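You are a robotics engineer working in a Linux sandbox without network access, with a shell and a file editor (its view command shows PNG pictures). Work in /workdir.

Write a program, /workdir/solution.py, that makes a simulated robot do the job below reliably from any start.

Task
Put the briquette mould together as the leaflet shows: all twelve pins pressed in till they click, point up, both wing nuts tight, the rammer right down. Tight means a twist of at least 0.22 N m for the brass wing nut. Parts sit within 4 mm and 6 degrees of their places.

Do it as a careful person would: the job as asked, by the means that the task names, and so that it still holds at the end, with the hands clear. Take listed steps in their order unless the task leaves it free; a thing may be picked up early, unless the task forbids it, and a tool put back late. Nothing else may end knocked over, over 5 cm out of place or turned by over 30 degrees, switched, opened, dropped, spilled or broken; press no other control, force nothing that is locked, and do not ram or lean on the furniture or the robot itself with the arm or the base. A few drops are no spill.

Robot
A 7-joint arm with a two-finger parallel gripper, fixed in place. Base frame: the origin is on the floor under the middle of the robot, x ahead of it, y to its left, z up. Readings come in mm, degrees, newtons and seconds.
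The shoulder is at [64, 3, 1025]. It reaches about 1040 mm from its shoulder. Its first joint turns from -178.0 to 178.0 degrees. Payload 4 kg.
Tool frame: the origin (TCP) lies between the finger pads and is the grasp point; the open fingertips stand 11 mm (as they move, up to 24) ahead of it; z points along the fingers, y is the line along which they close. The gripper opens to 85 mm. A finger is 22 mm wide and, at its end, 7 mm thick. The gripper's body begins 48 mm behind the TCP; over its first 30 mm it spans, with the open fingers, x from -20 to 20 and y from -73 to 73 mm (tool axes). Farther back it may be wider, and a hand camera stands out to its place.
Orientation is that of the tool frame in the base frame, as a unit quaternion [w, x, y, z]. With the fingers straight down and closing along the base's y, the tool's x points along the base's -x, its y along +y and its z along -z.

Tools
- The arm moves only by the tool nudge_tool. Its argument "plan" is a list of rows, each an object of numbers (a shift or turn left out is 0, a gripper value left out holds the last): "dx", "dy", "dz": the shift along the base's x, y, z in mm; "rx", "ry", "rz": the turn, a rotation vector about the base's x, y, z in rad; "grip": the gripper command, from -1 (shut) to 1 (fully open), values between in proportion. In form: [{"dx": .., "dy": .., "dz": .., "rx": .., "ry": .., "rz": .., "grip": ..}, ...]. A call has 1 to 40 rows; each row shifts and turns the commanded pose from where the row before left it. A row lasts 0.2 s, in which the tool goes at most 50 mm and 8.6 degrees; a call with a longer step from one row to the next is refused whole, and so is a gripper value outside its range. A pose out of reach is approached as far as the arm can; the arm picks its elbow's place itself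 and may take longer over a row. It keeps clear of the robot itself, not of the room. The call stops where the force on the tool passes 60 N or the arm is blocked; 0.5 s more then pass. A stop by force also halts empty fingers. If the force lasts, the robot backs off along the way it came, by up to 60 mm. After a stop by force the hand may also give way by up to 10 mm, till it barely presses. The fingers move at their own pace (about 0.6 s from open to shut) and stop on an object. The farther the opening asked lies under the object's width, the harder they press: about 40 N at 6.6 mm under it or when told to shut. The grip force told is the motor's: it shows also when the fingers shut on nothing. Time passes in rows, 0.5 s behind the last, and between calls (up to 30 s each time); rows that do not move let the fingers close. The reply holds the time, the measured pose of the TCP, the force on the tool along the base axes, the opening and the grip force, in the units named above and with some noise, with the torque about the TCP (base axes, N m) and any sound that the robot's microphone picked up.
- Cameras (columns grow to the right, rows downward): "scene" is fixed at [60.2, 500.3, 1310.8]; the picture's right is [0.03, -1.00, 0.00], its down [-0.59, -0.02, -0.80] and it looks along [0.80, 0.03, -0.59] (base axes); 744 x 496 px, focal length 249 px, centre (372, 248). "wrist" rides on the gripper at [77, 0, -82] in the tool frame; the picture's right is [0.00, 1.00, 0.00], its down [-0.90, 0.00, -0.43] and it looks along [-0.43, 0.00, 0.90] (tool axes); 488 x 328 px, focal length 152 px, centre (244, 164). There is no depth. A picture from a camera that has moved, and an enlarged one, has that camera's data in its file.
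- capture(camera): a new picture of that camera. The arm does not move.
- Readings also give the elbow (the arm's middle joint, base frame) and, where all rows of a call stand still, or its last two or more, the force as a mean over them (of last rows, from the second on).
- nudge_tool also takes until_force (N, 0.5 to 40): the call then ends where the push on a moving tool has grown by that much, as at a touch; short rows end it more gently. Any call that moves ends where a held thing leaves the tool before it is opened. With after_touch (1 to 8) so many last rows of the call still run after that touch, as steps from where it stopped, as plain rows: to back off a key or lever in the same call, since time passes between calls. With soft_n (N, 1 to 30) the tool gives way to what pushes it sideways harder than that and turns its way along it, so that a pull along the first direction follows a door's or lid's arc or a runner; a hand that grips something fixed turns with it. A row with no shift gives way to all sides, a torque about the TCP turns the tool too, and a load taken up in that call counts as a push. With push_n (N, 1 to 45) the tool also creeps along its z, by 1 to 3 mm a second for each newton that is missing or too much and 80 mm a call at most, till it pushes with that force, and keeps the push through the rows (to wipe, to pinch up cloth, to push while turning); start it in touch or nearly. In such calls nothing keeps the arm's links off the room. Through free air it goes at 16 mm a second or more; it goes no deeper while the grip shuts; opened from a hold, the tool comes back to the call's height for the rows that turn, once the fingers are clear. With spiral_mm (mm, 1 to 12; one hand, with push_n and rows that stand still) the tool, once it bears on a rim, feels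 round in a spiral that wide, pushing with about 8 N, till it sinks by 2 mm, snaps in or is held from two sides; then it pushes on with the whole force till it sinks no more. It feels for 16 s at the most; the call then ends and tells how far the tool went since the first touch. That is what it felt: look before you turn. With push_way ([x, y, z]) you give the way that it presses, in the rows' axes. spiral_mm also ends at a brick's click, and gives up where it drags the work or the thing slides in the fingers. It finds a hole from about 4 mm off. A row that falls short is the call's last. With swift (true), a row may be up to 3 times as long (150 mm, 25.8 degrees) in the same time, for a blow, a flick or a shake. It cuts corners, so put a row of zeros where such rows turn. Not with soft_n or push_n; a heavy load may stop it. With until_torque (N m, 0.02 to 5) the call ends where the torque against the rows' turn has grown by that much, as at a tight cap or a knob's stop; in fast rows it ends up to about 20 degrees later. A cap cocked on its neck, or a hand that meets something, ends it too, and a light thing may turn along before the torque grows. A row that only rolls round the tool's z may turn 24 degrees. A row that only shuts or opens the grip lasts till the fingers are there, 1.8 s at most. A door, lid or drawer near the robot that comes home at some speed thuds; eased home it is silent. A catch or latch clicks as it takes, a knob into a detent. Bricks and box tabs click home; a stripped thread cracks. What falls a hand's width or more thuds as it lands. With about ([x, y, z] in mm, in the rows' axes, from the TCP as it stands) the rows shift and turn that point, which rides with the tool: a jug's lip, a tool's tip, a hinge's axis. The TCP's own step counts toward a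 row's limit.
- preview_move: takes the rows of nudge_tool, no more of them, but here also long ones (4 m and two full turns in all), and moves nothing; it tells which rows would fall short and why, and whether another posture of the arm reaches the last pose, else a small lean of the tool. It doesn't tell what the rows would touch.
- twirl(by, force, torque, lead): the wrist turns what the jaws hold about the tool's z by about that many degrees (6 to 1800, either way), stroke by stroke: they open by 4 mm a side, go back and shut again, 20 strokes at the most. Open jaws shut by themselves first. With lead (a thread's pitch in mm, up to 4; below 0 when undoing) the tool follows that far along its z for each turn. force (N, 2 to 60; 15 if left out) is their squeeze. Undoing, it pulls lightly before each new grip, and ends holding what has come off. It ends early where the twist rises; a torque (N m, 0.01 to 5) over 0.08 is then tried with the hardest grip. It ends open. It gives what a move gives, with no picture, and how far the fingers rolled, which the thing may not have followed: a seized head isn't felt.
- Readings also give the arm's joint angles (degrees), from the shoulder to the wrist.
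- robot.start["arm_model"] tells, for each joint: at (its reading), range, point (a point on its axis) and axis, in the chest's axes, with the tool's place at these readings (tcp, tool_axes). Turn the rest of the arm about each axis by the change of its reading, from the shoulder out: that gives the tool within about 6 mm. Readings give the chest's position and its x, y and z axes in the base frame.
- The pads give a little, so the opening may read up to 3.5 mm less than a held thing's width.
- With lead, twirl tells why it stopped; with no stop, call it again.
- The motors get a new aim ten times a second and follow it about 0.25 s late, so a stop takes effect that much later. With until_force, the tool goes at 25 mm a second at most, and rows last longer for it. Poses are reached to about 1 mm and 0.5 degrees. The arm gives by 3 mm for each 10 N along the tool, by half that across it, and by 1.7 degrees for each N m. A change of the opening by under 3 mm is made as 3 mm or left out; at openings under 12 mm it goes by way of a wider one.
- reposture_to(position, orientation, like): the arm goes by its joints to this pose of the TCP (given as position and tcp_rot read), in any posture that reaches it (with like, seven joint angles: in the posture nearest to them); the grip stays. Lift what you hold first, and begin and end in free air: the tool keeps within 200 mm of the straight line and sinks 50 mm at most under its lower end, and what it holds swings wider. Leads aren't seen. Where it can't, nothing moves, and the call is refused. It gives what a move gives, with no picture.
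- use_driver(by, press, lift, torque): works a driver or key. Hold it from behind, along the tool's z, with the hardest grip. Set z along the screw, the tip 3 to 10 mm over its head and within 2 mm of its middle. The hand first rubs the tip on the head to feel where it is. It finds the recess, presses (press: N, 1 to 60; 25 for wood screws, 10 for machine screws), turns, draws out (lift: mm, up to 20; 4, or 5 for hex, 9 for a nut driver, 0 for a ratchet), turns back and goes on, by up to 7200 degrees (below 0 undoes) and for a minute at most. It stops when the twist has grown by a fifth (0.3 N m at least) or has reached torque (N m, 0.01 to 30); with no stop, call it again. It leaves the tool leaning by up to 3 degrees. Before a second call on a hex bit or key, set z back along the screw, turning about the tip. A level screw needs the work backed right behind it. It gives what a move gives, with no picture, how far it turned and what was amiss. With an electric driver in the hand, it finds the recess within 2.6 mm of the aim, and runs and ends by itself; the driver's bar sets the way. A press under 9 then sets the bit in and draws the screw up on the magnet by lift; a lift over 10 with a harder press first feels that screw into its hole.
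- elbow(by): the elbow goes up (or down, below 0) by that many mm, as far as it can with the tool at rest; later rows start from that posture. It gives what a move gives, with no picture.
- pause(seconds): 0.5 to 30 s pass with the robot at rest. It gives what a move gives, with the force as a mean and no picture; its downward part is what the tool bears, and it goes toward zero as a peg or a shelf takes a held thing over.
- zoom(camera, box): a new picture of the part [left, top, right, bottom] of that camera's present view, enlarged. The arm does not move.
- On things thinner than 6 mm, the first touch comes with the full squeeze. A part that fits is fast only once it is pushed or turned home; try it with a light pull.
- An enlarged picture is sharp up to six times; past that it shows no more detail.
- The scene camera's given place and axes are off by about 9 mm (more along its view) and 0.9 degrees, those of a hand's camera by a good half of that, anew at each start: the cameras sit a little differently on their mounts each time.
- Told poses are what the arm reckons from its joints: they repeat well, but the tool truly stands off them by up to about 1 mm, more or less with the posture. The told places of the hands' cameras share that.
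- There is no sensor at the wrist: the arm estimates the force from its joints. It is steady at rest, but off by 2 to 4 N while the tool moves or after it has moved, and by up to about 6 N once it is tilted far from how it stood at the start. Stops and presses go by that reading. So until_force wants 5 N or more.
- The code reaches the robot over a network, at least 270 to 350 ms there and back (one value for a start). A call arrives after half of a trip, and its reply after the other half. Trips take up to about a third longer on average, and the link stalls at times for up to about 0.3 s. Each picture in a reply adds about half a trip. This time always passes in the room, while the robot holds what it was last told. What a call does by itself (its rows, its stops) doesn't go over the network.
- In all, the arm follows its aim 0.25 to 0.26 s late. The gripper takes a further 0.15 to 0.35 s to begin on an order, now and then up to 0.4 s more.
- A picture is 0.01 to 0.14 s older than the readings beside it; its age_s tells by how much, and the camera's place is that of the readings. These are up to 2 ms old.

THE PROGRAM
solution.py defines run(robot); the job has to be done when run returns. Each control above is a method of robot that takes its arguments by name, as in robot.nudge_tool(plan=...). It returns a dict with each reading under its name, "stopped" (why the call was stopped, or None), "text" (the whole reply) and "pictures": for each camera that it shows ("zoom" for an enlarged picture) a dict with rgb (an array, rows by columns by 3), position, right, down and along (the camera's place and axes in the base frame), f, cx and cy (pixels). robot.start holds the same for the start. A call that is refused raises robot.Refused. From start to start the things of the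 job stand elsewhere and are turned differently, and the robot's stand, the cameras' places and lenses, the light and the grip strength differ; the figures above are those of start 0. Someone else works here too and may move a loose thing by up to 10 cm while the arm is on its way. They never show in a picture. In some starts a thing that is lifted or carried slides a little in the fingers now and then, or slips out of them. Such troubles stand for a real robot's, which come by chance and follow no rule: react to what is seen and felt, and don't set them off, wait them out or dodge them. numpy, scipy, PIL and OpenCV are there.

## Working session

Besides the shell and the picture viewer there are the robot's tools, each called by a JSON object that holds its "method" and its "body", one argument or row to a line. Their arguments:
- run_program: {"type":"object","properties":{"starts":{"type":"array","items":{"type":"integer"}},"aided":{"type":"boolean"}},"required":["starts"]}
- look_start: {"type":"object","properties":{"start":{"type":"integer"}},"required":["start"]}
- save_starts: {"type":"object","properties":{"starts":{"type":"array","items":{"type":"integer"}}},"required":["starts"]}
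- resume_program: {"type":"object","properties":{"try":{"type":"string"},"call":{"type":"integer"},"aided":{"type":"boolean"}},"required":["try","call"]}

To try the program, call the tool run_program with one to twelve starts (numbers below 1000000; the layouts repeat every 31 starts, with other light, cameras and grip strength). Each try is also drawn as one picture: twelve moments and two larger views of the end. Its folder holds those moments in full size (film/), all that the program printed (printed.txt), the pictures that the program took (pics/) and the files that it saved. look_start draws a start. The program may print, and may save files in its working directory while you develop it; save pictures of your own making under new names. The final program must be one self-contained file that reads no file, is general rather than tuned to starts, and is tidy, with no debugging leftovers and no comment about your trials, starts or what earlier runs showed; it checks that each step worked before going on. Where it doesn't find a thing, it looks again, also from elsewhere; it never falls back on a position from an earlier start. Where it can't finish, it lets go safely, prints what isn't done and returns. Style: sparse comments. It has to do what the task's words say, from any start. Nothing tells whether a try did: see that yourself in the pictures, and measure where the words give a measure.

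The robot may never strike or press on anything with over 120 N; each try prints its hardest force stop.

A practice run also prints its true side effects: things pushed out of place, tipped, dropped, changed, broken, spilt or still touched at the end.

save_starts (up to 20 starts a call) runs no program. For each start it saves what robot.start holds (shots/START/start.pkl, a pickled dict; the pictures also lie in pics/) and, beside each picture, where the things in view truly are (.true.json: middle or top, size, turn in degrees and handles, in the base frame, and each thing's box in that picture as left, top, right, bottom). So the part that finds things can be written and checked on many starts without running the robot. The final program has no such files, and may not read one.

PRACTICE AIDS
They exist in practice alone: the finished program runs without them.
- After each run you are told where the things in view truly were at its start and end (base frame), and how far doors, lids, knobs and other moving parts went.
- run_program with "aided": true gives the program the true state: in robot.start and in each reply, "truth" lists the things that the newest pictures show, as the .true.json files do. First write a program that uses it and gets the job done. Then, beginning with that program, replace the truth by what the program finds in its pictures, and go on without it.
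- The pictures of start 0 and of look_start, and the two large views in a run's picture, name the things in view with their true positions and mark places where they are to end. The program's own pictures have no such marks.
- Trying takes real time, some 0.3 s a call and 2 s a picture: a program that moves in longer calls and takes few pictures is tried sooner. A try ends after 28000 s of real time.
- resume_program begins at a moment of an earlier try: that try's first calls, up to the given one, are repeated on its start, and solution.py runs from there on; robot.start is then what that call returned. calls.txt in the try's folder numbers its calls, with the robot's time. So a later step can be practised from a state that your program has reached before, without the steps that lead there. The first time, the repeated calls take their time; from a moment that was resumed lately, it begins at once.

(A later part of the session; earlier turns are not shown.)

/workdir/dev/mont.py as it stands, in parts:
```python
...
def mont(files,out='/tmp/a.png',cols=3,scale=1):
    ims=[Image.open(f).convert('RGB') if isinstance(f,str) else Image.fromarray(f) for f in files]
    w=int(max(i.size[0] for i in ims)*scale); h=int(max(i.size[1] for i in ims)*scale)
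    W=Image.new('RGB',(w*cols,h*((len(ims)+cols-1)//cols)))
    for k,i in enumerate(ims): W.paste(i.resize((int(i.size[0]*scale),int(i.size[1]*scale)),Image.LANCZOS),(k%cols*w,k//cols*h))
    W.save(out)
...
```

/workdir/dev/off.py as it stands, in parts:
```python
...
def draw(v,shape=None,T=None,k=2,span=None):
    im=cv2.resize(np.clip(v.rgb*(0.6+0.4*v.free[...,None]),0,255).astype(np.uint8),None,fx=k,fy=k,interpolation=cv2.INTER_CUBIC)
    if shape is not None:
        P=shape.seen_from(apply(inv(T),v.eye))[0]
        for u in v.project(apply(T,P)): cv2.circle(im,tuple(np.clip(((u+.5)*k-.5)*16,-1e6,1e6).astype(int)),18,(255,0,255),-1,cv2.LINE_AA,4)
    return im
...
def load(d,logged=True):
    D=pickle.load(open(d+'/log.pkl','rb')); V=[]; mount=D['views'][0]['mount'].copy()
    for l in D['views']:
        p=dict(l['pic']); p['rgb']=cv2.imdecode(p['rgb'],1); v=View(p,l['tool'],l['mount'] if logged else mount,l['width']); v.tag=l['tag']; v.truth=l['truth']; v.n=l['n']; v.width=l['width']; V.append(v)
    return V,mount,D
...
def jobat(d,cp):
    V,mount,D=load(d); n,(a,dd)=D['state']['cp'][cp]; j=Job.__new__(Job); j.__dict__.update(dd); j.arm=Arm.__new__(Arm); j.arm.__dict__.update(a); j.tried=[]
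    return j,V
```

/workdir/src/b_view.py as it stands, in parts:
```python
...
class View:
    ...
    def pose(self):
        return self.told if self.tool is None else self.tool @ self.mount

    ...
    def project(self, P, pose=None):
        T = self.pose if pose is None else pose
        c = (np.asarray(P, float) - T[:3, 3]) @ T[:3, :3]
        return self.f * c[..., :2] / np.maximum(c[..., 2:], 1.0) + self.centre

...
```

```bash
cd /workdir; grep -v -E "\] (base|push|in |pin |check|take)" runs/036_start62/notes.txt | cut -c1-230 | head -70; sed -n 1,200p src/c_pin.py
```

```text
[3 10] wrist [577.9 390.5 771.6] y135.2 l1.4 1.0
[3 10] == checkpoint 0
[11 28] cal [572.5 388.7 772.3] y-45.0 l0.0 1.0 [-3.  -1.5  0.2  0.1 -0.5  0.1]
[17 43] cal [572.6 388.8 771.8] y-44.9 l0.0 0.97 [-3.3 -0.9  0.8  0.2 -0.4  0.1]
[19 48] touch -5.5 [572.6 388.8 766.3] y-44.9 l0.0
[20 50] == checkpoint 1
[26 59] board [ 0.4 -0.3 -0.8  0.1  0.   0.1] 0.88
[26 59] survey barrel [922.4 196.4 746.3] y130.0 l0.0 0.81 [([924.0, 194.0, 784.0], -51.0, 0)]
[26 59] survey rammer [516.  704.  746.3] y20.0 l0.0 0.58 [([517.0, 704.0, 805.0], -73.0, 0)]
[26 59] survey lifter [724.2 240.2 746.3] y135.0 l0.0 0.58 [([725.0, 237.0, 767.0], -45.0, 0)]
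[26 59] == checkpoint 2
[32 73] rack [-234.2   -4.2   65. ] y179.9 l0.0 0.58
[32 73] == checkpoint 3
[40 90] SABOTAGE pin 2 15 27 [-34.7  41.1  25.7]
[40 90] DROP pin 2 [580.6 442.2 873.4] left the tool [([419.0, 535.0, 789.0], -45.0, 0), ([450.0, 504.0, 789.0], -45.0, 0), ([455.0, 571.0, 789.0], -45.0, 0), ([486.0, 540.0, 789.0], -45.0, 0)]
[40 90] SNAG the pin 2 slipped from the fingers
[55 117] measure pin True [(-0.22, array([-226.,   48.,    1.]), 90)] [([455.0, 571.0, 789.0], -45.0, 0)]
[61 131] measure pin True [(-0.38, array([-186.,   49.,   30.]), 27)] [([486.0, 540.0, 789.0], -45.0, 0)]
[67 144] measure pin True [(-0.34, array([-162.,    1.,   35.]), 19)] [([450.0, 504.0, 789.0], -45.0, 0)]
[85 181] measure pin True [(-0.37, array([-186.,   -1.,   29.]), 27)] [([450.0, 504.0, 789.0], -45.0, 0)]
[91 195] measure pin True [(-0.28, array([-4.,  4., 37.]), 35), (-0.2, array([-27.,   9.,  17.]), 22), (-0.25, array([-5.,  2., 44.]), 159)] []
[97 211] measure pin True [(-0.16, array([-27.,  11.,  16.]), 21), (-0.22, array([-2.,  3.,  6.]), 90)] []
[103 225] measure pin True [(-0.24, array([-9.,  3.,  6.]), 90)] []
[129 278] measure pin True [(-0.27, array([-256.,  -60.,   31.]), 172)] [([353.0, 531.0, 789.0], -45.0, 0)]
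[135 291] measure pin True [(-0.26, array([-317.,   -4.,    1.]), 90)] [([357.0, 598.0, 789.0], -45.0, 0)]
[141 306] measure pin True [(-0.24, array([-60.,  19.,   6.]), 90)] []
[153 331] measure pin True [(-0.39, array([-82.,  -5.,  56.]), 11)] []
[191 407] measure pin True [(-0.38, array([-79.,  -7.,  53.]), 11)] []
[205 437] SABOTAGE pin 4 14 18 [-37.6 -36.9  27.6]
[205 437] DROP pin 4 [515.7 389.2 875.5] left the tool [([573.0, 404.0, 793.0], -45.0, 0), ([520.0, 389.0, 809.0], -45.0, 0), ([588.0, 389.0, 793.0], -45.0, 0), ([455.0, 571.0, 789.0], -45.0, 0), ([486.0, 540.0, 789.0], -45.0, 0)]
[205 437] SNAG the pin 4 slipped from the fingers
[220 463] measure pin True [(0.27, array([-38., -38.,  42.]), 0)] [([520.0, 389.0, 809.0], -45.0, 0)]
[226 476] measure pin True [(-0.26, array([ -1., -23.,   6.]), 90)] []
[238 502] measure pin True [(-0.41, array([-81.,  -6.,  54.]), 12)] []
[270 561] measure pin True [(-0.13, array([  1., -11.,  41.]), 170)] [([588.0, 389.0, 793.0], -45.0, 0)]
[276 575] measure pin True [(-0.24, array([ 32., -24.,   6.]), 90)] []
[288 600] measure pin True [(-0.38, array([-83.,  -6.,  53.]), 10)] []
[300 626] measure pin True [(-0.15, array([  1., -12.,  36.]), 173)] [([558.0, 389.0, 794.0], -45.0, 1)]
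[326 678] measure pin True [(-0.42, array([-287.,   13.,   28.]), 34)] []
[332 692] measure pin True [(-0.24, array([-280.,   38.,   57.]), 5), (-0.46, array([-293.,   58.,   35.]), 22)] [([392.0, 633.0, 789.0], -45.0, 0)]
[338 706] measure pin True [(-0.32, array([-60.,   6.,  41.]), 34)] []
[344 720] measure pin True [(-0.25, array([-57.,   5.,   6.]), 90)] []
[356 745] measure pin True [(-0.34, array([-84.,  -5.,  53.]), 11)] []
[370 774] SABOTAGE pin 8 17 27 [-5.4 53.3 15.8]
[370 774] DROP pin 8 [609.6 431.2 863.5] left the tool [([610.0, 418.0, 773.0], -134.0, 90), ([573.0, 404.0, 793.0], -45.0, 0), ([558.0, 389.0, 794.0], -45.0, 1), ([588.0, 389.0, 793.0], -45.0, 0), ([573.0, 374.0, 794.0], -45.0, 1
[370 774] SNAG the pin 8 slipped from the fingers
[385 800] measure pin False [(0.37, array([ 6., 46.,  6.]), 90)] [([610.0, 418.0, 773.0], -134.0, 90)]
[391 814] measure pin True [(-0.24, array([ -3., -28.,   6.]), 90)] [([558.0, 389.0, 794.0], -45.0, 1)]
[397 828] measure pin True [(0.27, array([ 6., 47.,  6.]), 90)] [([610.0, 418.0, 773.0], -134.0, 90)]
[403 841] measure pin True [(-0.3, array([37., 10., 13.]), 21), (-0.16, array([18., 19.,  6.]), 90)] [([573.0, 374.0, 794.0], -45.0, 1)]
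[415 868] measure pin True [(-0.42, array([-81.,  -6.,  51.]), 11)] []
[427 894] measure pin True [(-0.15, array([ 13., -12.,  36.]), 0), (-0.08, array([ 5., 46.,  6.]), 90)] [([588.0, 389.0, 793.0], -45.0, 0), ([573.0, 374.0, 794.0], -45.0, 1)]
[433 908] measure pin False [(0.34, array([ 6., 47.,  6.]), 90)] [([610.0, 418.0, 773.0], -134.0, 90)]
[433 908] right pin pin 0 510 None
[433 908] right pin pin 0 510 (6, np.float64(-7.0), 90, array([-153.,  172.,  -15.]))
[441 937] set pin 0 0.79 11.6 [([559.0, 587.0, 753.0], 140.0, 90)]
[457 966] measure pin True [(-0.31, array([-226.,   48.,   34.]), 26)] [([455.0, 571.0, 789.0], -45.0, 0)]
[463 980] measure pin True [(-0.11, array([ -9., -11.,  51.]), 12), (-0.15, array([ 0., -6.,  6.]), 90)] [([558.0, 389.0, 794.0], -45.0, 1)]
[475 1006] measure pin True [(-0.46, array([-81.,  -7.,  50.]), 13)] []
[487 1032] measure pin True [(-0.19, array([17., 20., 44.]), 159)] [([588.0, 389.0, 793.0], -45.0, 0), ([573.0, 374.0, 794.0], -45.0, 1)]
[513 1086] measure pin True [(-0.35, array([-68.,   3.,  54.]), 22)] []
[533 1125] SABOTAGE pin 7 8 21 [-122.    36.4   15.7]
[533 1125] DROP pin 7 [513.5 504.5 863.4] left the tool [([322.0, 562.0, 789.0], -45.0, 0), ([560.0, 587.0, 753.0], 140.0, 90), ([573.0, 404.0, 793.0], -45.0, 0), ([357.0, 598.0, 789.0], -45.0, 0), ([525.0, 497.0, 768.0], 19.0, 67
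[533 1125] SNAG the pin 7 slipped from the fingers
[548 1152] measure pin False [(0.26, array([-111.,   42.,    1.]), 67)] [([525.0, 497.0, 768.0], 19.0, 67)]
[554 1166] measure pin True [(-0.36, array([-66.,   3.,  52.]), 23)] []
[566 1191] measure pin True [(-0.47, array([-80.,  -7.,  54.]), 12)] []
[578 1217] measure pin True [(-0.21, array([  8., -35.,   6.]), 90)] []
[584 1230] measure pin True [(-0.08, array([ 11., -11.,  40.]), 6), (-0.16, array([-4., -8.,  6.]), 90)] [([588.0, 389.0, 793.0], -45.0, 0), ([573.0, 374.0, 794.0], -45.0, 1)]
[617 1298] measure pin True [(-0.4, array([-79.,  -6.,  51.]), 10)] []
# A pin: origin in the middle of its flat end, z toward the point.
PIN = Solid([np.concatenate(BULK["pin"])])
PIN_SPINE = np.outer(np.linspace(4, PIN_LENGTH - 4, 13), UP)


def standing_pin_shape():
    """Origin at the point."""
    s = Shape()
    s.ring([0, 0, 0], 2.25)
    s.rod((0, 0), 6.0, -10, 0, taper=0.375)
    s.rod((0, 0), 6.0, -60, -10)
    return s


def lying_pin_shape():
    """Origin in the middle, x along it."""
    s = Shape(steeliness, period=180)
    for y in (-6.0, 6.0):
        s.line(np.array([6.5 * y, y, 0]), np.array([-6.5 * y, y, 0]))
    return s


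def tip_map(views, centre, half):
    """How much each place on that level looks like a pin's small bare top, and the places."""
    total, count = 0.0, 0.0
    for view in views:
        rgb, valid, P = view.plan(shift(*centre), half, 1.0)
        pale = (rgb[..., 2] - 0.5 * rgb[..., 0]) / (cv2.GaussianBlur(rgb[..., 0], (0, 0), 8) + 30)
        image = cv2.GaussianBlur(3 * pale + 9 * steeliness(rgb), (0, 0), 1.0)
        around = np.max([np.roll(image, (v, u), (0, 1)) for u, v, _ in np.rint(polar(7.5, np.arange(0, 360, 30))).astype(int)], 0)
        valid = ndimage.binary_erosion(valid, iterations=8)
        total, count = total + np.tanh(np.maximum(image - around, 0)) * valid, count + valid
    return total / np.maximum(count, 2), P


def find_tips(views, centre, half, heights):
    """The pin points that the views agree on about that place and at those heights over it, best first."""
    scores, places = zip(*(tip_map(views, centre + z * UP, half) for z in heights))
    score = np.array(scores)
    return [places[score[:, v, u].argmax()][v, u] for v, u in peaks(score.max(0), 15, 20) if score[:, v, u].max() > 0.42]


def find_rack(views, centre, half):
    """The pose of the grid of pin points, and its score."""
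    spot, P = tip_map(views, centre, half)
    spot = cv2.GaussianBlur(spot.astype(np.float32), (0, 0), 1.0)
    best = (None, 0.0)
    for yaw in np.arange(0, 180, 1.5):
        total = sum(np.roll(spot, (-v, -u), (0, 1)) for u, v, _ in np.rint(apply(turn(z=yaw), RACK)).astype(int)) / len(RACK)
        k = np.unravel_index(total.argmax(), total.shape)
        if total[k] > best[1]:
            best = stand(P[k], yaw), float(total[k])
    return best


def fit_standing_pin(views, tip, leans=((0, 1), (7, 6), (14, 9), (22, 12), (30, 15), (38, 18))):
    """The pose of the pin whose point is there, and the share of its edges that match."""
    shape, best = standing_pin_shape(), (None, 0.0)
    for lean in np.concatenate([polar(r, np.linspace(0, 360, n, endpoint=False)) for r, n in leans]):
        if best[1] < 0.75:
            best = max(best, fit(views, shape, stand(tip) @ turn(*lean), (2, 2, 2, 8, 8, 0.01), (3, 2, 1)), key=lambda f: f[1])
    return best[0] @ shift(z=-PIN_LENGTH) if best[1] else None, best[1]


def off_pin(T, p):
    """How far the place is from the axis of the pin."""
    p = apply(inv(T), p)
    return norm(p - np.clip(p[2], 0, PIN_LENGTH) * UP)


def rest_pin(ground, middle, yaw):
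    """The pose in which a pin with its middle over that place lies on the ground."""
    s = np.arange(-41, 42, 2.0)
    z = ground.height(middle + np.outer(s, polar(1.0, yaw))) + np.interp(s, (33.5, 42.5), (6, 2.25))
    slope = (z[s > 0] - z[s < 0, None]) / (s[s > 0] - s[s < 0, None])
    level = z[s < 0, None] - slope * s[s < 0, None]
    k = np.unravel_index(level.argmax(), level.shape)
    return stand(np.r_[middle[:2], level[k]], yaw) @ turn(y=90 - np.degrees(np.arctan(slope[k])))


def steel_strip(views, ground, near):
    """The pose, about its middle, in which a pin near that place covers the most steel colour and leaves the least around it."""
    maps = [cv2.GaussianBlur(np.tanh(12 * steeliness(v.rgb) - 0.5), (0, 0), 0.8 * v.scale(near)) for v in views]
    length = np.linspace(-39, 33, 9)
    along, across, sign = np.r_[box(length, (-3, 3), (1,)), box(length, (-9, 9), (-1,)), box((-40,), (-3, 3), (1.5,)),
                                box((-45.5,), (-3, 3), (-2,)), box((41,), (-5, 5), (-1.5,)), [[39, 0, 3], [45.5, 0, -2]]].T

    def clear(middle, axis):
        return ground.above(middle[:, None] + length[:, None] * axis[:, None])

    def score(middle, axis):
        total = np.minimum(3 * (clear(middle, axis) - 4), 0) + np.minimum(20 - clear(middle, axis), 0)
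        for view, image in zip(views, maps):
            side = np.cross(axis, middle - view.eye)
            side /= norm(side, axis=1)[:, None]
            uv = view.project(middle[:, None] + along[:, None] * axis[:, None] + across[:, None] * side[:, None])
            total += (view.sample(view.free, uv) * (view.sample(image, uv) - np.median(image))) @ sign
        return total
    rng = np.random.default_rng(0)
    axis = rng.normal(size=(30000, 3)) * (1, 1, 0.4)
    axis /= norm(axis, axis=1)[:, None]
    middle = near + rng.uniform(-24, 24, axis.shape)
    middle[:, 2] += 6 - clear(middle, axis)
    for spread in (3, 2, 1.2, 0.8, 0.5, 0):
        best = np.argsort(-score(middle, axis))[:100].repeat(40 if spread else 1)
        middle, axis = middle[best], axis[best] + rng.normal(size=(len(best), 3)) * spread / 35
        axis /= norm(axis, axis=1)[:, None]
        middle = middle + spread * (rng.normal(size=axis.shape) + 2 * rng.normal(size=(len(best), 1)) * axis)
        axis[1::2] *= -1
    return stand(middle[0], heading(axis[0])) @ turn(y=np.degrees(np.arccos(axis[0, 2])))


def fit_lying_pin(views, ground, near):
    """The pose of the pin that lies or leans about there, and the share of its edges that match."""
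    whole = Solid([PIN.pieces[0] - PIN_LENGTH / 2 * UP])
    rough, found = steel_strip(views, ground, near), []
    for flip, doubt in ((0, 0.0), (180, 0.04)):
        for along in (0, -2.5, 2.5):
            T = rough @ shift(z=along) @ turn(x=flip)
            rest = fit(views, whole, rest_pin(ground, T[:3, 3], heading(T[:, 2])), (3, 3, 0.03, 0.03, 0.03, 3), (3, 1.5, 1, 1))
            free = fit(views, whole, T, (3, 3, 2, 3, 3, 3), (2.5, 1.5, 1, 1))
            found += [(rest[0], rest[1] - doubt), (free[0], free[1] - doubt - 0.08)]
    T, share = max(found, key=lambda f: f[1])
    return T @ shift(z=-PIN_LENGTH / 2), share


def spot_pins(views, centre, half):
    """Rough poses of the pins that the views show standing or lying about that place on the board."""
    found = [stand(tip - PIN_LENGTH * UP) for tip in find_tips(views, centre, half, np.arange(70, 108, 3.0))]
    lying = [g for z in (6, 16, 26) for g in search(views, lying_pin_shape(), centre + z * UP, half, 1.5, 8, 14) if g[1] > 0.335]
    lying.sort(key=lambda g: -g[1])
    for k, (T, _) in enumerate(lying):
        if all((abs(apply(inv(other), T[:3, 3])[:2]) > (45, 8)).any() for other, _ in lying[:k]):
            found.append(T @ turn(y=90) @ shift(z=-PIN_LENGTH / 2))
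    return found
```

```bash
cd /workdir; cat dev/off.py; cat src/d_room.py
```

```text
# offline helpers: loads the sources, turns old logs into Views
import sys,glob,pickle,numpy as np,cv2
sys.path.insert(0,'/workdir/dev')
from mont import mont
np.set_printoptions(precision=2,suppress=True,linewidth=200)
for _f in sorted(glob.glob('/workdir/src/[a-y]_*.py')): exec(compile(open(_f).read(),_f,'exec'))
M0=shift(77,0,-82); M0[:3,:3]=Rotation.from_matrix([[0,-0.9028,-0.430],[1,0,0],[0,-0.430,0.9028]]).as_matrix()
def oldviews(f):
    L=pickle.load(open(f,'rb')); mount=M0.copy(); out=[]
    for l in L:
        v=View(l['pic']); tool=v.told@inv(M0); b=tool[:3,3]-l['r']['position']; out.append((l,tool,b))
    b=np.mean([o[2] for o in out],0); V=[]
    for l,tool,_ in out:
        tool[:3,3]-=b; v=View(l['pic'],tool,mount,l['r']['gripper_width']); v.tag=l['tag']; v.truth=l['z'].get('truth'); V.append(v)
    return V,mount
def draw(v,shape=None,T=None,k=2,span=None):
    im=cv2.resize(np.clip(v.rgb*(0.6+0.4*v.free[...,None]),0,255).astype(np.uint8),None,fx=k,fy=k,interpolation=cv2.INTER_CUBIC)
    if shape is not None:
        P=shape.seen_from(apply(inv(T),v.eye))[0]
        for u in v.project(apply(T,P)): cv2.circle(im,tuple(np.clip(((u+.5)*k-.5)*16,-1e6,1e6).astype(int)),18,(255,0,255),-1,cv2.LINE_AA,4)
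    return im
def ortho(v,T,half,ppm=4,grid=10):
    g=(np.arange(int(2*half*ppm))+.5)/ppm-half; U,W=np.meshgrid(g,-g)
    o=np.clip(v.sample(v.rgb,v.project(apply(T,np.stack([U,W,0*U],-1)))),0,255).astype(np.uint8).copy()
    for a in range(-int(half)//grid*grid,int(half)+1,grid):
        for b in range(-int(half)//grid*grid,int(half)+1,grid): cv2.circle(o,(int((a+half)*ppm),int((half-b)*ppm)),2 if a%(5*grid)==0 and b%(5*grid)==0 else 1,(255,0,255),-1)
    return o
def tr(v,name): return [t for t in v.truth if name in t['name']]
def pp(T): return '%s yaw %.1f lean %.1f'%(T[:3,3].round(2),yaw_of(T),lean_of(T))
def load(d,logged=True):
    D=pickle.load(open(d+'/log.pkl','rb')); V=[]; mount=D['views'][0]['mount'].copy()
    for l in D['views']:
        p=dict(l['pic']); p['rgb']=cv2.imdecode(p['rgb'],1); v=View(p,l['tool'],l['mount'] if logged else mount,l['width']); v.tag=l['tag']; v.truth=l['truth']; v.n=l['n']; v.width=l['width']; V.append(v)
    return V,mount,D
SURVEY=['runs/009_start%d'%s for s in (0,2,3,5,6,8,9,11,14,16,17,19)]
def survey(d):
    V,mount,D=load(d,False); C=[v for v in V if v.tag=='cal']; T=D['state']['B']; sh=base_shape()
    T,q=calibrate(C,sh,T,mount); dz=D['state']['touch']-tip_ahead(0)-T[2,3]; mount[2,3]-=dz; T[2,3]+=dz
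    C+=[v for v in V if v.tag in('over','area','rack')][:4]; T,q=calibrate(C,sh,T,mount)
    dz=D['state']['touch']-tip_ahead(0)-T[2,3]; mount[2,3]-=dz; T[2,3]+=dz
    G={}
    for v in V: G.setdefault(v.tag,[]).append(v)
    return G,T,q
def tpose(v,name,z=747):
    t=tr(v,name)[0]; return stand(t['centre'][:2]+[z],t['yaw'])
def note(*a): print('   ',*[np.round(x,1) if isinstance(x,(float,np.ndarray)) else x for x in a])
def truth(*a): return ''
def fakejob(d):
    G,B,q=survey(d); j=Job.__new__(Job); a=j.arm=Arm.__new__(Arm); a.shoulder=np.array([60,0,1025.]); a.aim=down(B[:3,3]+[0,0,150],45); a.mount=M0
    j.things={'base':B,'board':B@shift(0,60,-20),'rack':B@shift(-233.7,-4.8,65)}; j.seated=list(range(12)); j.fitted=set(); j.held=None; j.lost_at={}; j.put_off={}; j.tried=[]
    for n in ('lifter','barrel','rammer'):
        v=G[n][0]; j.things[n]=fit(G[n],Job.SHAPES[n],search([v],Job.SHAPES[n],tpose(v,n)[:3,3],110)[0][0],FREE,(8,5,3,1.5,1))[0]
    return j,G
import time,os
class Stop(Exception): pass
def jobat(d,cp):
    V,mount,D=load(d); n,(a,dd)=D['state']['cp'][cp]; j=Job.__new__(Job); j.__dict__.update(dd); j.arm=Arm.__new__(Arm); j.arm.__dict__.update(a); j.tried=[]
    return j,V
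# ---------------------------------------------------------------- keeping clear

@lru_cache(64)
def finger_points(width, spacing=4.0):
    """Points on the pads and links of the fingers, in the tool frame."""
    tip, w = tip_ahead(width), width / 2
    knuckle, joint, root = np.array([[w + 7.7, tip - 44.5], [w + 25.7, tip - 51], [13.2, -77.5]])

    def link(*ends):
        return (np.array(ends)[:, None] + polar(6.5, np.arange(0, 360, 45))[:, :2]).reshape(-1, 2)
    points = []
    for half, outline in ((11, [(w, tip), (w + 7, tip), (w + 7, tip - 38), (w, tip - 38)]),
                          (7.5, [(w + 7, tip), (w + 13.5, tip - 5), (w + 13.5, tip - 38)]),
                          (15, link(knuckle, joint)), (15, link(joint, (54 + w / 5, -64 - w / 2))),
                          (20, link(0.8 * knuckle + 0.2 * root, root))):
        corners = np.array(outline)[ConvexHull(outline).vertices]
        for a, b in zip(corners, np.roll(corners, -1, 0)):
            points += [(x, *p) for p in np.linspace(a, b, int(norm(b - a) / spacing) + 1, endpoint=False)
                       for x in np.linspace(-half, half, int(2 * half / spacing) + 2)]
    return np.r_[points, np.multiply(points, [1, -1, 1])]


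BODY = np.concatenate([drum(r, z, z - 15) for r, z in ((40, -72), (44, -102), (45, -132), (48, -170), (48, -215), (48, -260), (48, -305))]
                      + [box((55, 68, 82, 96), (-22, -8, 8, 22), (-112, -90, -70))])


class Relief:
    """The height of everything known on the table, as two maps: a close one and one with room to spare."""
    CELL = 1.5

    def __init__(self, centre, table, pieces):
        self.corner = np.asarray(centre[:2]) - 750
        self.close = np.full((1000, 1000), table, np.float32)
        for P in sorted(pieces, key=lambda P: P[:, 2].max()):
            hull = cv2.convexHull(np.rint((P[:, :2] - self.corner) / self.CELL * 16).astype(np.int32))
            cv2.fillConvexPoly(self.close, hull, float(P[:, 2].max()), shift=4)
        self.roomy = cv2.dilate(self.close, cv2.getStructuringElement(cv2.MORPH_ELLIPSE, (17, 17)))
        self.close = cv2.dilate(self.close, cv2.getStructuringElement(cv2.MORPH_CROSS, (3, 3)))

    def height(self, P, roomy=False):
        k = np.clip(np.rint((P[..., :2] - self.corner) / self.CELL).astype(int), 0, 999)
        return (self.roomy if roomy else self.close)[k[..., 1], k[..., 0]]

    def above(self, P, roomy=False):
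        return (P[..., 2] - self.height(P, roomy)).min(-1)

    def hit(self, eye, p, above):
        """Where the line of sight to p comes down to that height over the things."""
        ray = np.linspace(eye, p + 0.1 * (p - eye), 300)
        return ray[np.argmax(ray[:, 2] < self.height(ray) + above)]

    def clearance(self, T, *widths):
        """How far the hand stays above things at this pose, at each of these openings."""
        fingers = np.concatenate([finger_points(w) for w in widths])
        return min(self.above(apply(T, fingers)), self.above(apply(T, BODY), True) - 4)


class Grasp:
    """A pose of the tool, the width that it shuts on, the opening it comes with, its cost, and how far it comes straight."""

    def __init__(self, tool, width, opening, cost=0.0, run_in=35.0):
        self.tool, self.width, self.opening, self.cost, self.run_in = tool, width, opening, cost, run_in

    def at(self, T):
        return Grasp(T @ self.tool, self.width, self.opening, self.cost, self.run_in)


def tilt_of(tool):
    return 180 - lean_of(tool)


def tools_across(axis, tilts):
    """The orientations that close along the axis, leaning by each tilt, with the camera on the upper side."""
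    for y in (axis / norm(axis), -axis / norm(axis)):
        z = y * y[2] - UP
        T = np.eye(4)
        T[:3, :3] = np.c_[np.cross(y, z) / norm(z), y, z / norm(z)]
        for tilt in tilts:
            yield T @ turn(y=tilt)


def skin(pieces, spacing=1.2):
    """Points spread over the edges of convex pieces."""
    points = []
    for P in pieces:
        hull = ConvexHull(P)
        for face, others, plane in zip(hull.simplices, hull.neighbors, hull.equations):
            for k, other in enumerate(others):
                if plane[:3] @ hull.equations[other, :3] < 0.999:
                    a, b = P[np.delete(face, k)]
                    points.append(np.linspace(a, b, int(norm(b - a) / spacing) + 2))
    points = np.concatenate(points)
    return points[np.unique(np.rint(points / spacing), axis=0, return_index=True)[1]]


def pinches(points, centre, axis, width, relief, cost=0.0):
    """Grasps of a small part, given by points on it, that close along the axis about centre.

    A grasp costs less the deeper both contacts lie in the pads."""
    opening, tip = max(width + 9, 16), tip_ahead(width)
    fingers = np.r_[finger_points(width, 9.0), finger_points(opening, 9.0)]
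    fingers = fingers[fingers[:, 2] > tip - 47]
    offsets = box(np.arange(-12, 13, 2.0), (0,), np.arange(0, 17, 1.0))
    found = []
    for R in tools_across(axis, range(-66, 67, 6)):
        Q = (points - centre) @ R[:3, :3]
        depth = np.minimum(11 - abs(Q[:, 0] + offsets[:, :1]), offsets[:, 2:] - Q[:, 2])
        side = Q[:, 1]
        hold = np.minimum(*(np.max(depth, 1, where=(s * side > width / 2 - 1.0), initial=-9) for s in (-1, 1)))
        foul = np.max(depth, 1, where=abs(side) > width / 2 + 1.5, initial=-9)
        at = centre - (offsets * [1, 0, -1] + tip * UP) @ R[:3, :3].T
        room = relief.above(at[:, None] + apply(R, fingers))
        worth = np.where((foul < -1.2) & (room > 0.4), np.minimum(hold, 6) + 0.3 * np.minimum(room, 3) + 0.4 * np.minimum(-foul, 3), -9)
        k = worth.argmax()
        if worth[k] > 0 and hold[k] > 1.5:
            found.append(Grasp(shift(*at[k]) @ R, width, opening, cost - worth[k]))
    return found


def wall_grasps(angles, tilts, depths, run_in=35.0):
    """Grasps of the barrel's wall, with the part of the pads that is below the rim centred on it."""
    pad = box(np.linspace(-11, 11, 12), (0,), -np.arange(37.0))
    for tilt in tilts:
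        for depth in depths:
            tip = down([0, 0, -depth], 0, tilt)
            below = apply(tip, pad)[apply(tip, pad)[:, 2] < 0, 0]
            if apply(tip, [-14, 0, -42])[2] > 3:
                tool = shift(-(below.min() + below.max()) / 2) @ tip @ shift(z=-tip_ahead(3))
                for a, flip in [(a, flip) for a in angles for flip in (-90, 90)]:
                    yield Grasp(stand(polar(BARREL_WALL - 0.4, a, BARREL_HIGH), a + flip) @ tool, 3.5, 20, -0.15 * depth, run_in)
```

```bash
cd /workdir; grep -v -E "\] (base|push|in |pin |check|take)" runs/036_start74/notes.txt | grep -E "measure pin (False|True) \[[^]]*\(0\.|shove|right pin|SABO|set pin" | cut -c1-230 | tail -32; grep -n "BULK\b" -A16 src/c_parts.py | head -60
```

```text
[970 2074] right pin pin 1 1898 (20, np.float64(-5.3), 0, array([-190.,   21.,   -5.]))
[978 2105] SABOTAGE pin 1 16 46 [-152.9   -1.7   24.2]
[993 2133] measure pin False [(0.42, array([-119.,   41.,  -15.]), 90)] [([481.0, 538.0, 753.0], 107.0, 90)]
[1005 2162] measure pin True [(0.31, array([-119.,   41.,  -15.]), 90)] []
[1017 2186] measure pin False [(0.29, array([-387.,  -20.,  -15.]), 90)] [([250.0, 684.0, 753.0], 165.0, 90)]
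[1053 2266] measure pin False [(0.45, array([-119.,   41.,  -15.]), 90)] [([481.0, 538.0, 753.0], 107.0, 90)]
[1053 2266] right pin pin 1 0 None
[1053 2266] right pin pin 1 0 None
[1115 2408] measure pin False [(0.41, array([-387.,  -19.,  -15.]), 90)] [([250.0, 684.0, 753.0], 165.0, 90)]
[1115 2408] right pin pin 0 1150 (48, np.float64(-6.4), 0, array([-234.,   21.,   -5.]))
[1124 2443] set pin 0 1.59 11.5 [([384.0, 604.0, 806.0], -150.0, 0)]
[1209 2620] measure pin False [(0.41, array([-119.,   41.,  -15.]), 90)] [([481.0, 538.0, 753.0], 107.0, 90)]
[1209 2620] right pin pin 1 0 None
[1209 2620] right pin pin 1 0 None
[1285 2787] measure pin True [(0.04, array([ 10., -10.,  39.]), 1)] [([537.0, 409.0, 793.0], -45.0, 0)]
[1357 2934] measure pin True [(0.37, array([-120.,   41.,  -15.]), 90)] [([481.0, 538.0, 753.0], 107.0, 90)]
[1529 3314] shove pin 1 8.28 (array([-88. ,  83.8,   8.3]), 15, array([-127.1,   75.3,    8.3]))
[1539 3342] measure pin False [(0.47, array([-137.,   36.,  -15.]), 90)] [([465.0, 546.0, 753.0], 134.0, 90)]
[1539 3342] right pin pin 1 0 None
[1539 3342] right pin pin 1 0 None
[1583 3446] measure pin False [(0.41, array([-137.,   36.,  -15.]), 90)] [([465.0, 546.0, 753.0], 134.0, 90)]
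[1609 3501] measure pin False [(0.34, array([-137.,   36.,  -15.]), 90)] [([465.0, 546.0, 753.0], 134.0, 90)]
[1651 3593] measure pin True [(0.01, array([ -3., -20.,  50.]), 4), (-0.11, array([-21., -20.,  58.]), 1), (-0.04, array([ 12., -13.,  48.]), 174)] [([522.0, 425.0, 793.0], -45.0, 0), ([537.0, 409.0, 793.0], -45.0, 0)]
[1689 3674] measure pin False [(0.45, array([-137.,   36.,  -15.]), 90)] [([465.0, 546.0, 753.0], 134.0, 90)]
[1715 3728] measure pin False [(0.48, array([-137.,   36.,  -15.]), 90)] [([465.0, 546.0, 753.0], 134.0, 90)]
[1995 4337] shove pin 1 4.25 (array([-144.4,   90. ,    8.5]), 30, array([-125.1,   55. ,    8.5]))
[2005 4364] measure pin False [(0.49, array([-139.,   28.,  -15.]), 90)] [([459.0, 543.0, 753.0], 135.0, 90)]
[2005 4364] right pin pin 1 0 None
[2005 4364] right pin pin 1 0 None
[2043 4451] measure pin False [(0.44, array([-139.,   28.,  -15.]), 90)] [([459.0, 543.0, 753.0], 135.0, 90)]
[2063 4493] measure pin False [(0.42, array([-139.,   28.,  -15.]), 90)] [([459.0, 543.0, 753.0], 135.0, 90)]
[2351 5118] shove pin 1 inf False
15:BULK = {
16-    "board": [box((-450, 450), (-170, 170), (0,))],
17-    "rack": [box((-90, 90), (-72, 72), (-70,))],
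18-    "base": [box((-100, 100), (-65, 65), (0,))] + [drum(4, 0, STUD_TOP, (x, 0)) for x in (-STUD_AT, STUD_AT)],
19-    "pin": [drum(6, 0, PIN_LENGTH - 9), drum(2.25, PIN_LENGTH - 9, PIN_LENGTH)],
20-    "lifter": [drum(59, 0, LIFTER_THICK), box((-13, 13), (-86, -70, 70, 86), (0, LIFTER_THICK))]
21-    + [drum(7.5, 0, POST_TOP, (0, y)) for y in (-POST_AT, POST_AT)],
22-    "barrel": [drum(55, 0, BARREL_HIGH)] + [box((56 * s, 75 * s, 93 * s), (-14, 14), (71, BARREL_HIGH)) for s in (-1, 1)],
23-    "rammer": [drum(50, 0, 10.5), drum(17, 90, RAMMER_HIGH)],
24-}
25-
26-
27-def warmth(rgb):
28-    return (rgb[..., 0] - rgb[..., 2]) / (rgb[..., 0] + rgb[..., 2] + 60)
29-
30-
31-def board_shape():
```

```bash
cd /workdir; cat > /tmp/m18.py <<'EOF'
exec(open('/workdir/dev/off.py').read())
j,V=jobat('runs/036_start74','3')
ims=[]
for n in (1053,1539,2005):
    W=[v for v in V if v.n<=n][-3:]
    ims+=[draw(v,k=1) for v in W]
mont(ims,3)
EOF
python /tmp/m18.py; cat dev/mont.py
```

```text
import sys
from PIL import Image
def mont(files,out='/tmp/a.png',cols=3,scale=1):
    ims=[Image.open(f).convert('RGB') if isinstance(f,str) else Image.fromarray(f) for f in files]
    w=int(max(i.size[0] for i in ims)*scale); h=int(max(i.size[1] for i in ims)*scale)
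    W=Image.new('RGB',(w*cols,h*((len(ims)+cols-1)//cols)))
    for k,i in enumerate(ims): W.paste(i.resize((int(i.size[0]*scale),int(i.size[1]*scale)),Image.LANCZOS),(k%cols*w,k//cols*h))
    W.save(out)
if __name__=="__main__":
    mont(sys.argv[3:],cols=int(sys.argv[1]),scale=float(sys.argv[2]))Traceback (most recent call last):
    format = EXTENSION[ext]
             ~~~~~~~~~^^^^^
KeyError: ''

The above exception was the direct cause of the following exception:

Traceback (most recent call last):
  File "/tmp/m18.py", line 7, in <module>
    mont(ims,3)
    ~~~~^^^^^^^
  File "/workdir/dev/mont.py", line 8, in mont
    W.save(out)
    ~~~~~~^^^^^
ValueError: unknown file extension: 
```

```bash
cd /workdir; sed -i 's/mont(ims,3)/mont(ims,cols=3,scale=0.9)/' /tmp/m18.py; python /tmp/m18.py
```

```text
(no output)
```

View /tmp/a.png

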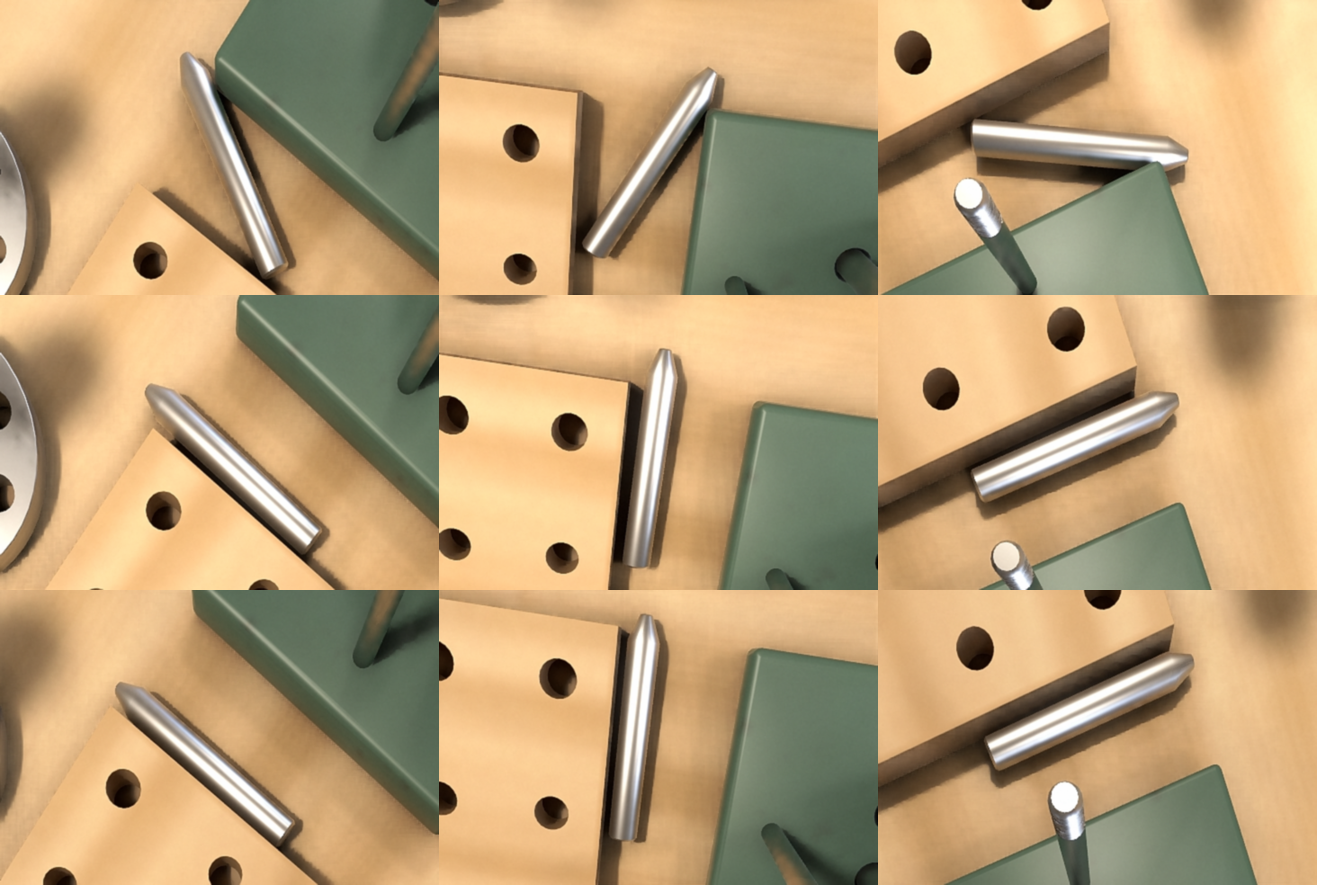

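```bash
cd /workdir; cat > /tmp/m19.py <<'EOF'
exec(open('/workdir/dev/off.py').read())
ims=[]
for s,p in ((62,(751,602,741)),(74,(654,673,741))):
    j,V=jobat('runs/036_start%d'%s,'3'); p=np.array(p,float)
    W=[v for v in V if (lambda u:0<u[0]<488 and 0<u[1]<328)(v.project(p)) and (p-v.eye)@v.pose[:3,2]>0 and v.n>(1000 if s==62 else 1900)]
    print(s,[(v.n,v.project(p).round()) for v in W])
    for v in W[:6]:
        im=draw(v,k=1); cv2.circle(im,tuple(v.project(p).astype(int)),40,(255,0,255),1); ims.append(im)
mont(ims,cols=3,scale=0.9)
EOF
python /tmp/m19.py
```

```text
bash:  9867 Killed                     python /tmp/m19.py
```

View /tmp/a.png

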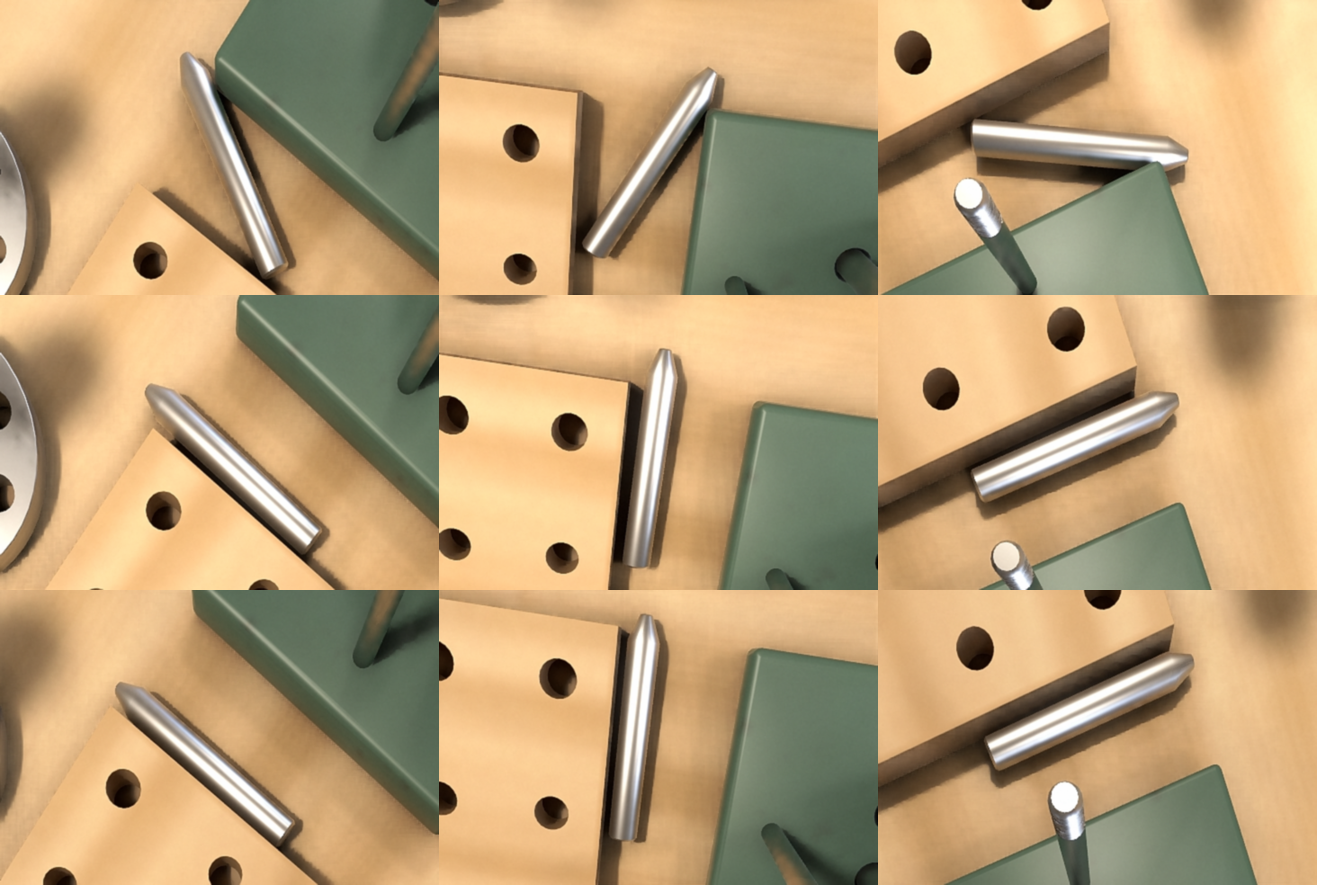

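```bash
cd /workdir; python - <<'EOF'
s=open('dev/off.py').read()
s=s.replace("def load(d,logged=True):","def load(d,logged=True,keep=lambda n:True):").replace("    for l in D['views']:\n        p=dict","    for l in D['views']:\n        if not keep(l['n']): continue\n        p=dict")
s=s.replace("def jobat(d,cp):\n    V,mount,D=load(d);","def jobat(d,cp,keep=lambda n:True):\n    V,mount,D=load(d,keep=keep);")
open('dev/off.py','w').write(s)
EOF
cat > /tmp/m19.py <<'EOF'
exec(open('/workdir/dev/off.py').read())
ims=[]
for s,p,n0 in ((62,(751,602,741),1000),(74,(654,673,741),2100)):
    j,V=jobat('runs/036_start%d'%s,'3',lambda n:n>n0); p=np.array(p,float)
    W=[v for v in V if (lambda u:0<u[0]<488 and 0<u[1]<328)(v.project(p)) and (p-v.eye)@v.pose[:3,2]>0]
    print(s,[(v.n,v.project(p).round()) for v in W])
    for v in W[:6]:
        im=draw(v,k=1); cv2.circle(im,tuple(v.project(p).astype(int)),40,(255,0,255),1); ims.append(im)
    del V
mont(ims,cols=3,scale=0.9)
EOF
python /tmp/m19.py; free -m
```

```text
62 [(1047, array([206.,  61.])), (1049, array([147., 124.])), (1051, array([287.,  70.])), (1053, array([  9., 296.])), (1061, array([409.,  52.])), (1063, array([440., 201.])), (1113, array([459.,  84.])), (1117, array([454., 261.]))]
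74 [(2125, array([128.,  85.])), (2127, array([110., 191.])), (2129, array([220.,  35.])), (2131, array([231., 112.])), (2133, array([276., 108.])), (2135, array([310., 153.])), (2143, array([ 26., 311.])), (2212, array([377., 106.])), (2214, array([293.,  39.])), (2216, array([380., 217.])), (2224, array([373.,  22.])), (2226, array([450., 133.])), (2228, array([420., 286.]))]
               total        used        free      shared  buff/cache   available
Mem:            3984         507        3070          13         628        3477
Swap:              0           0           0
```

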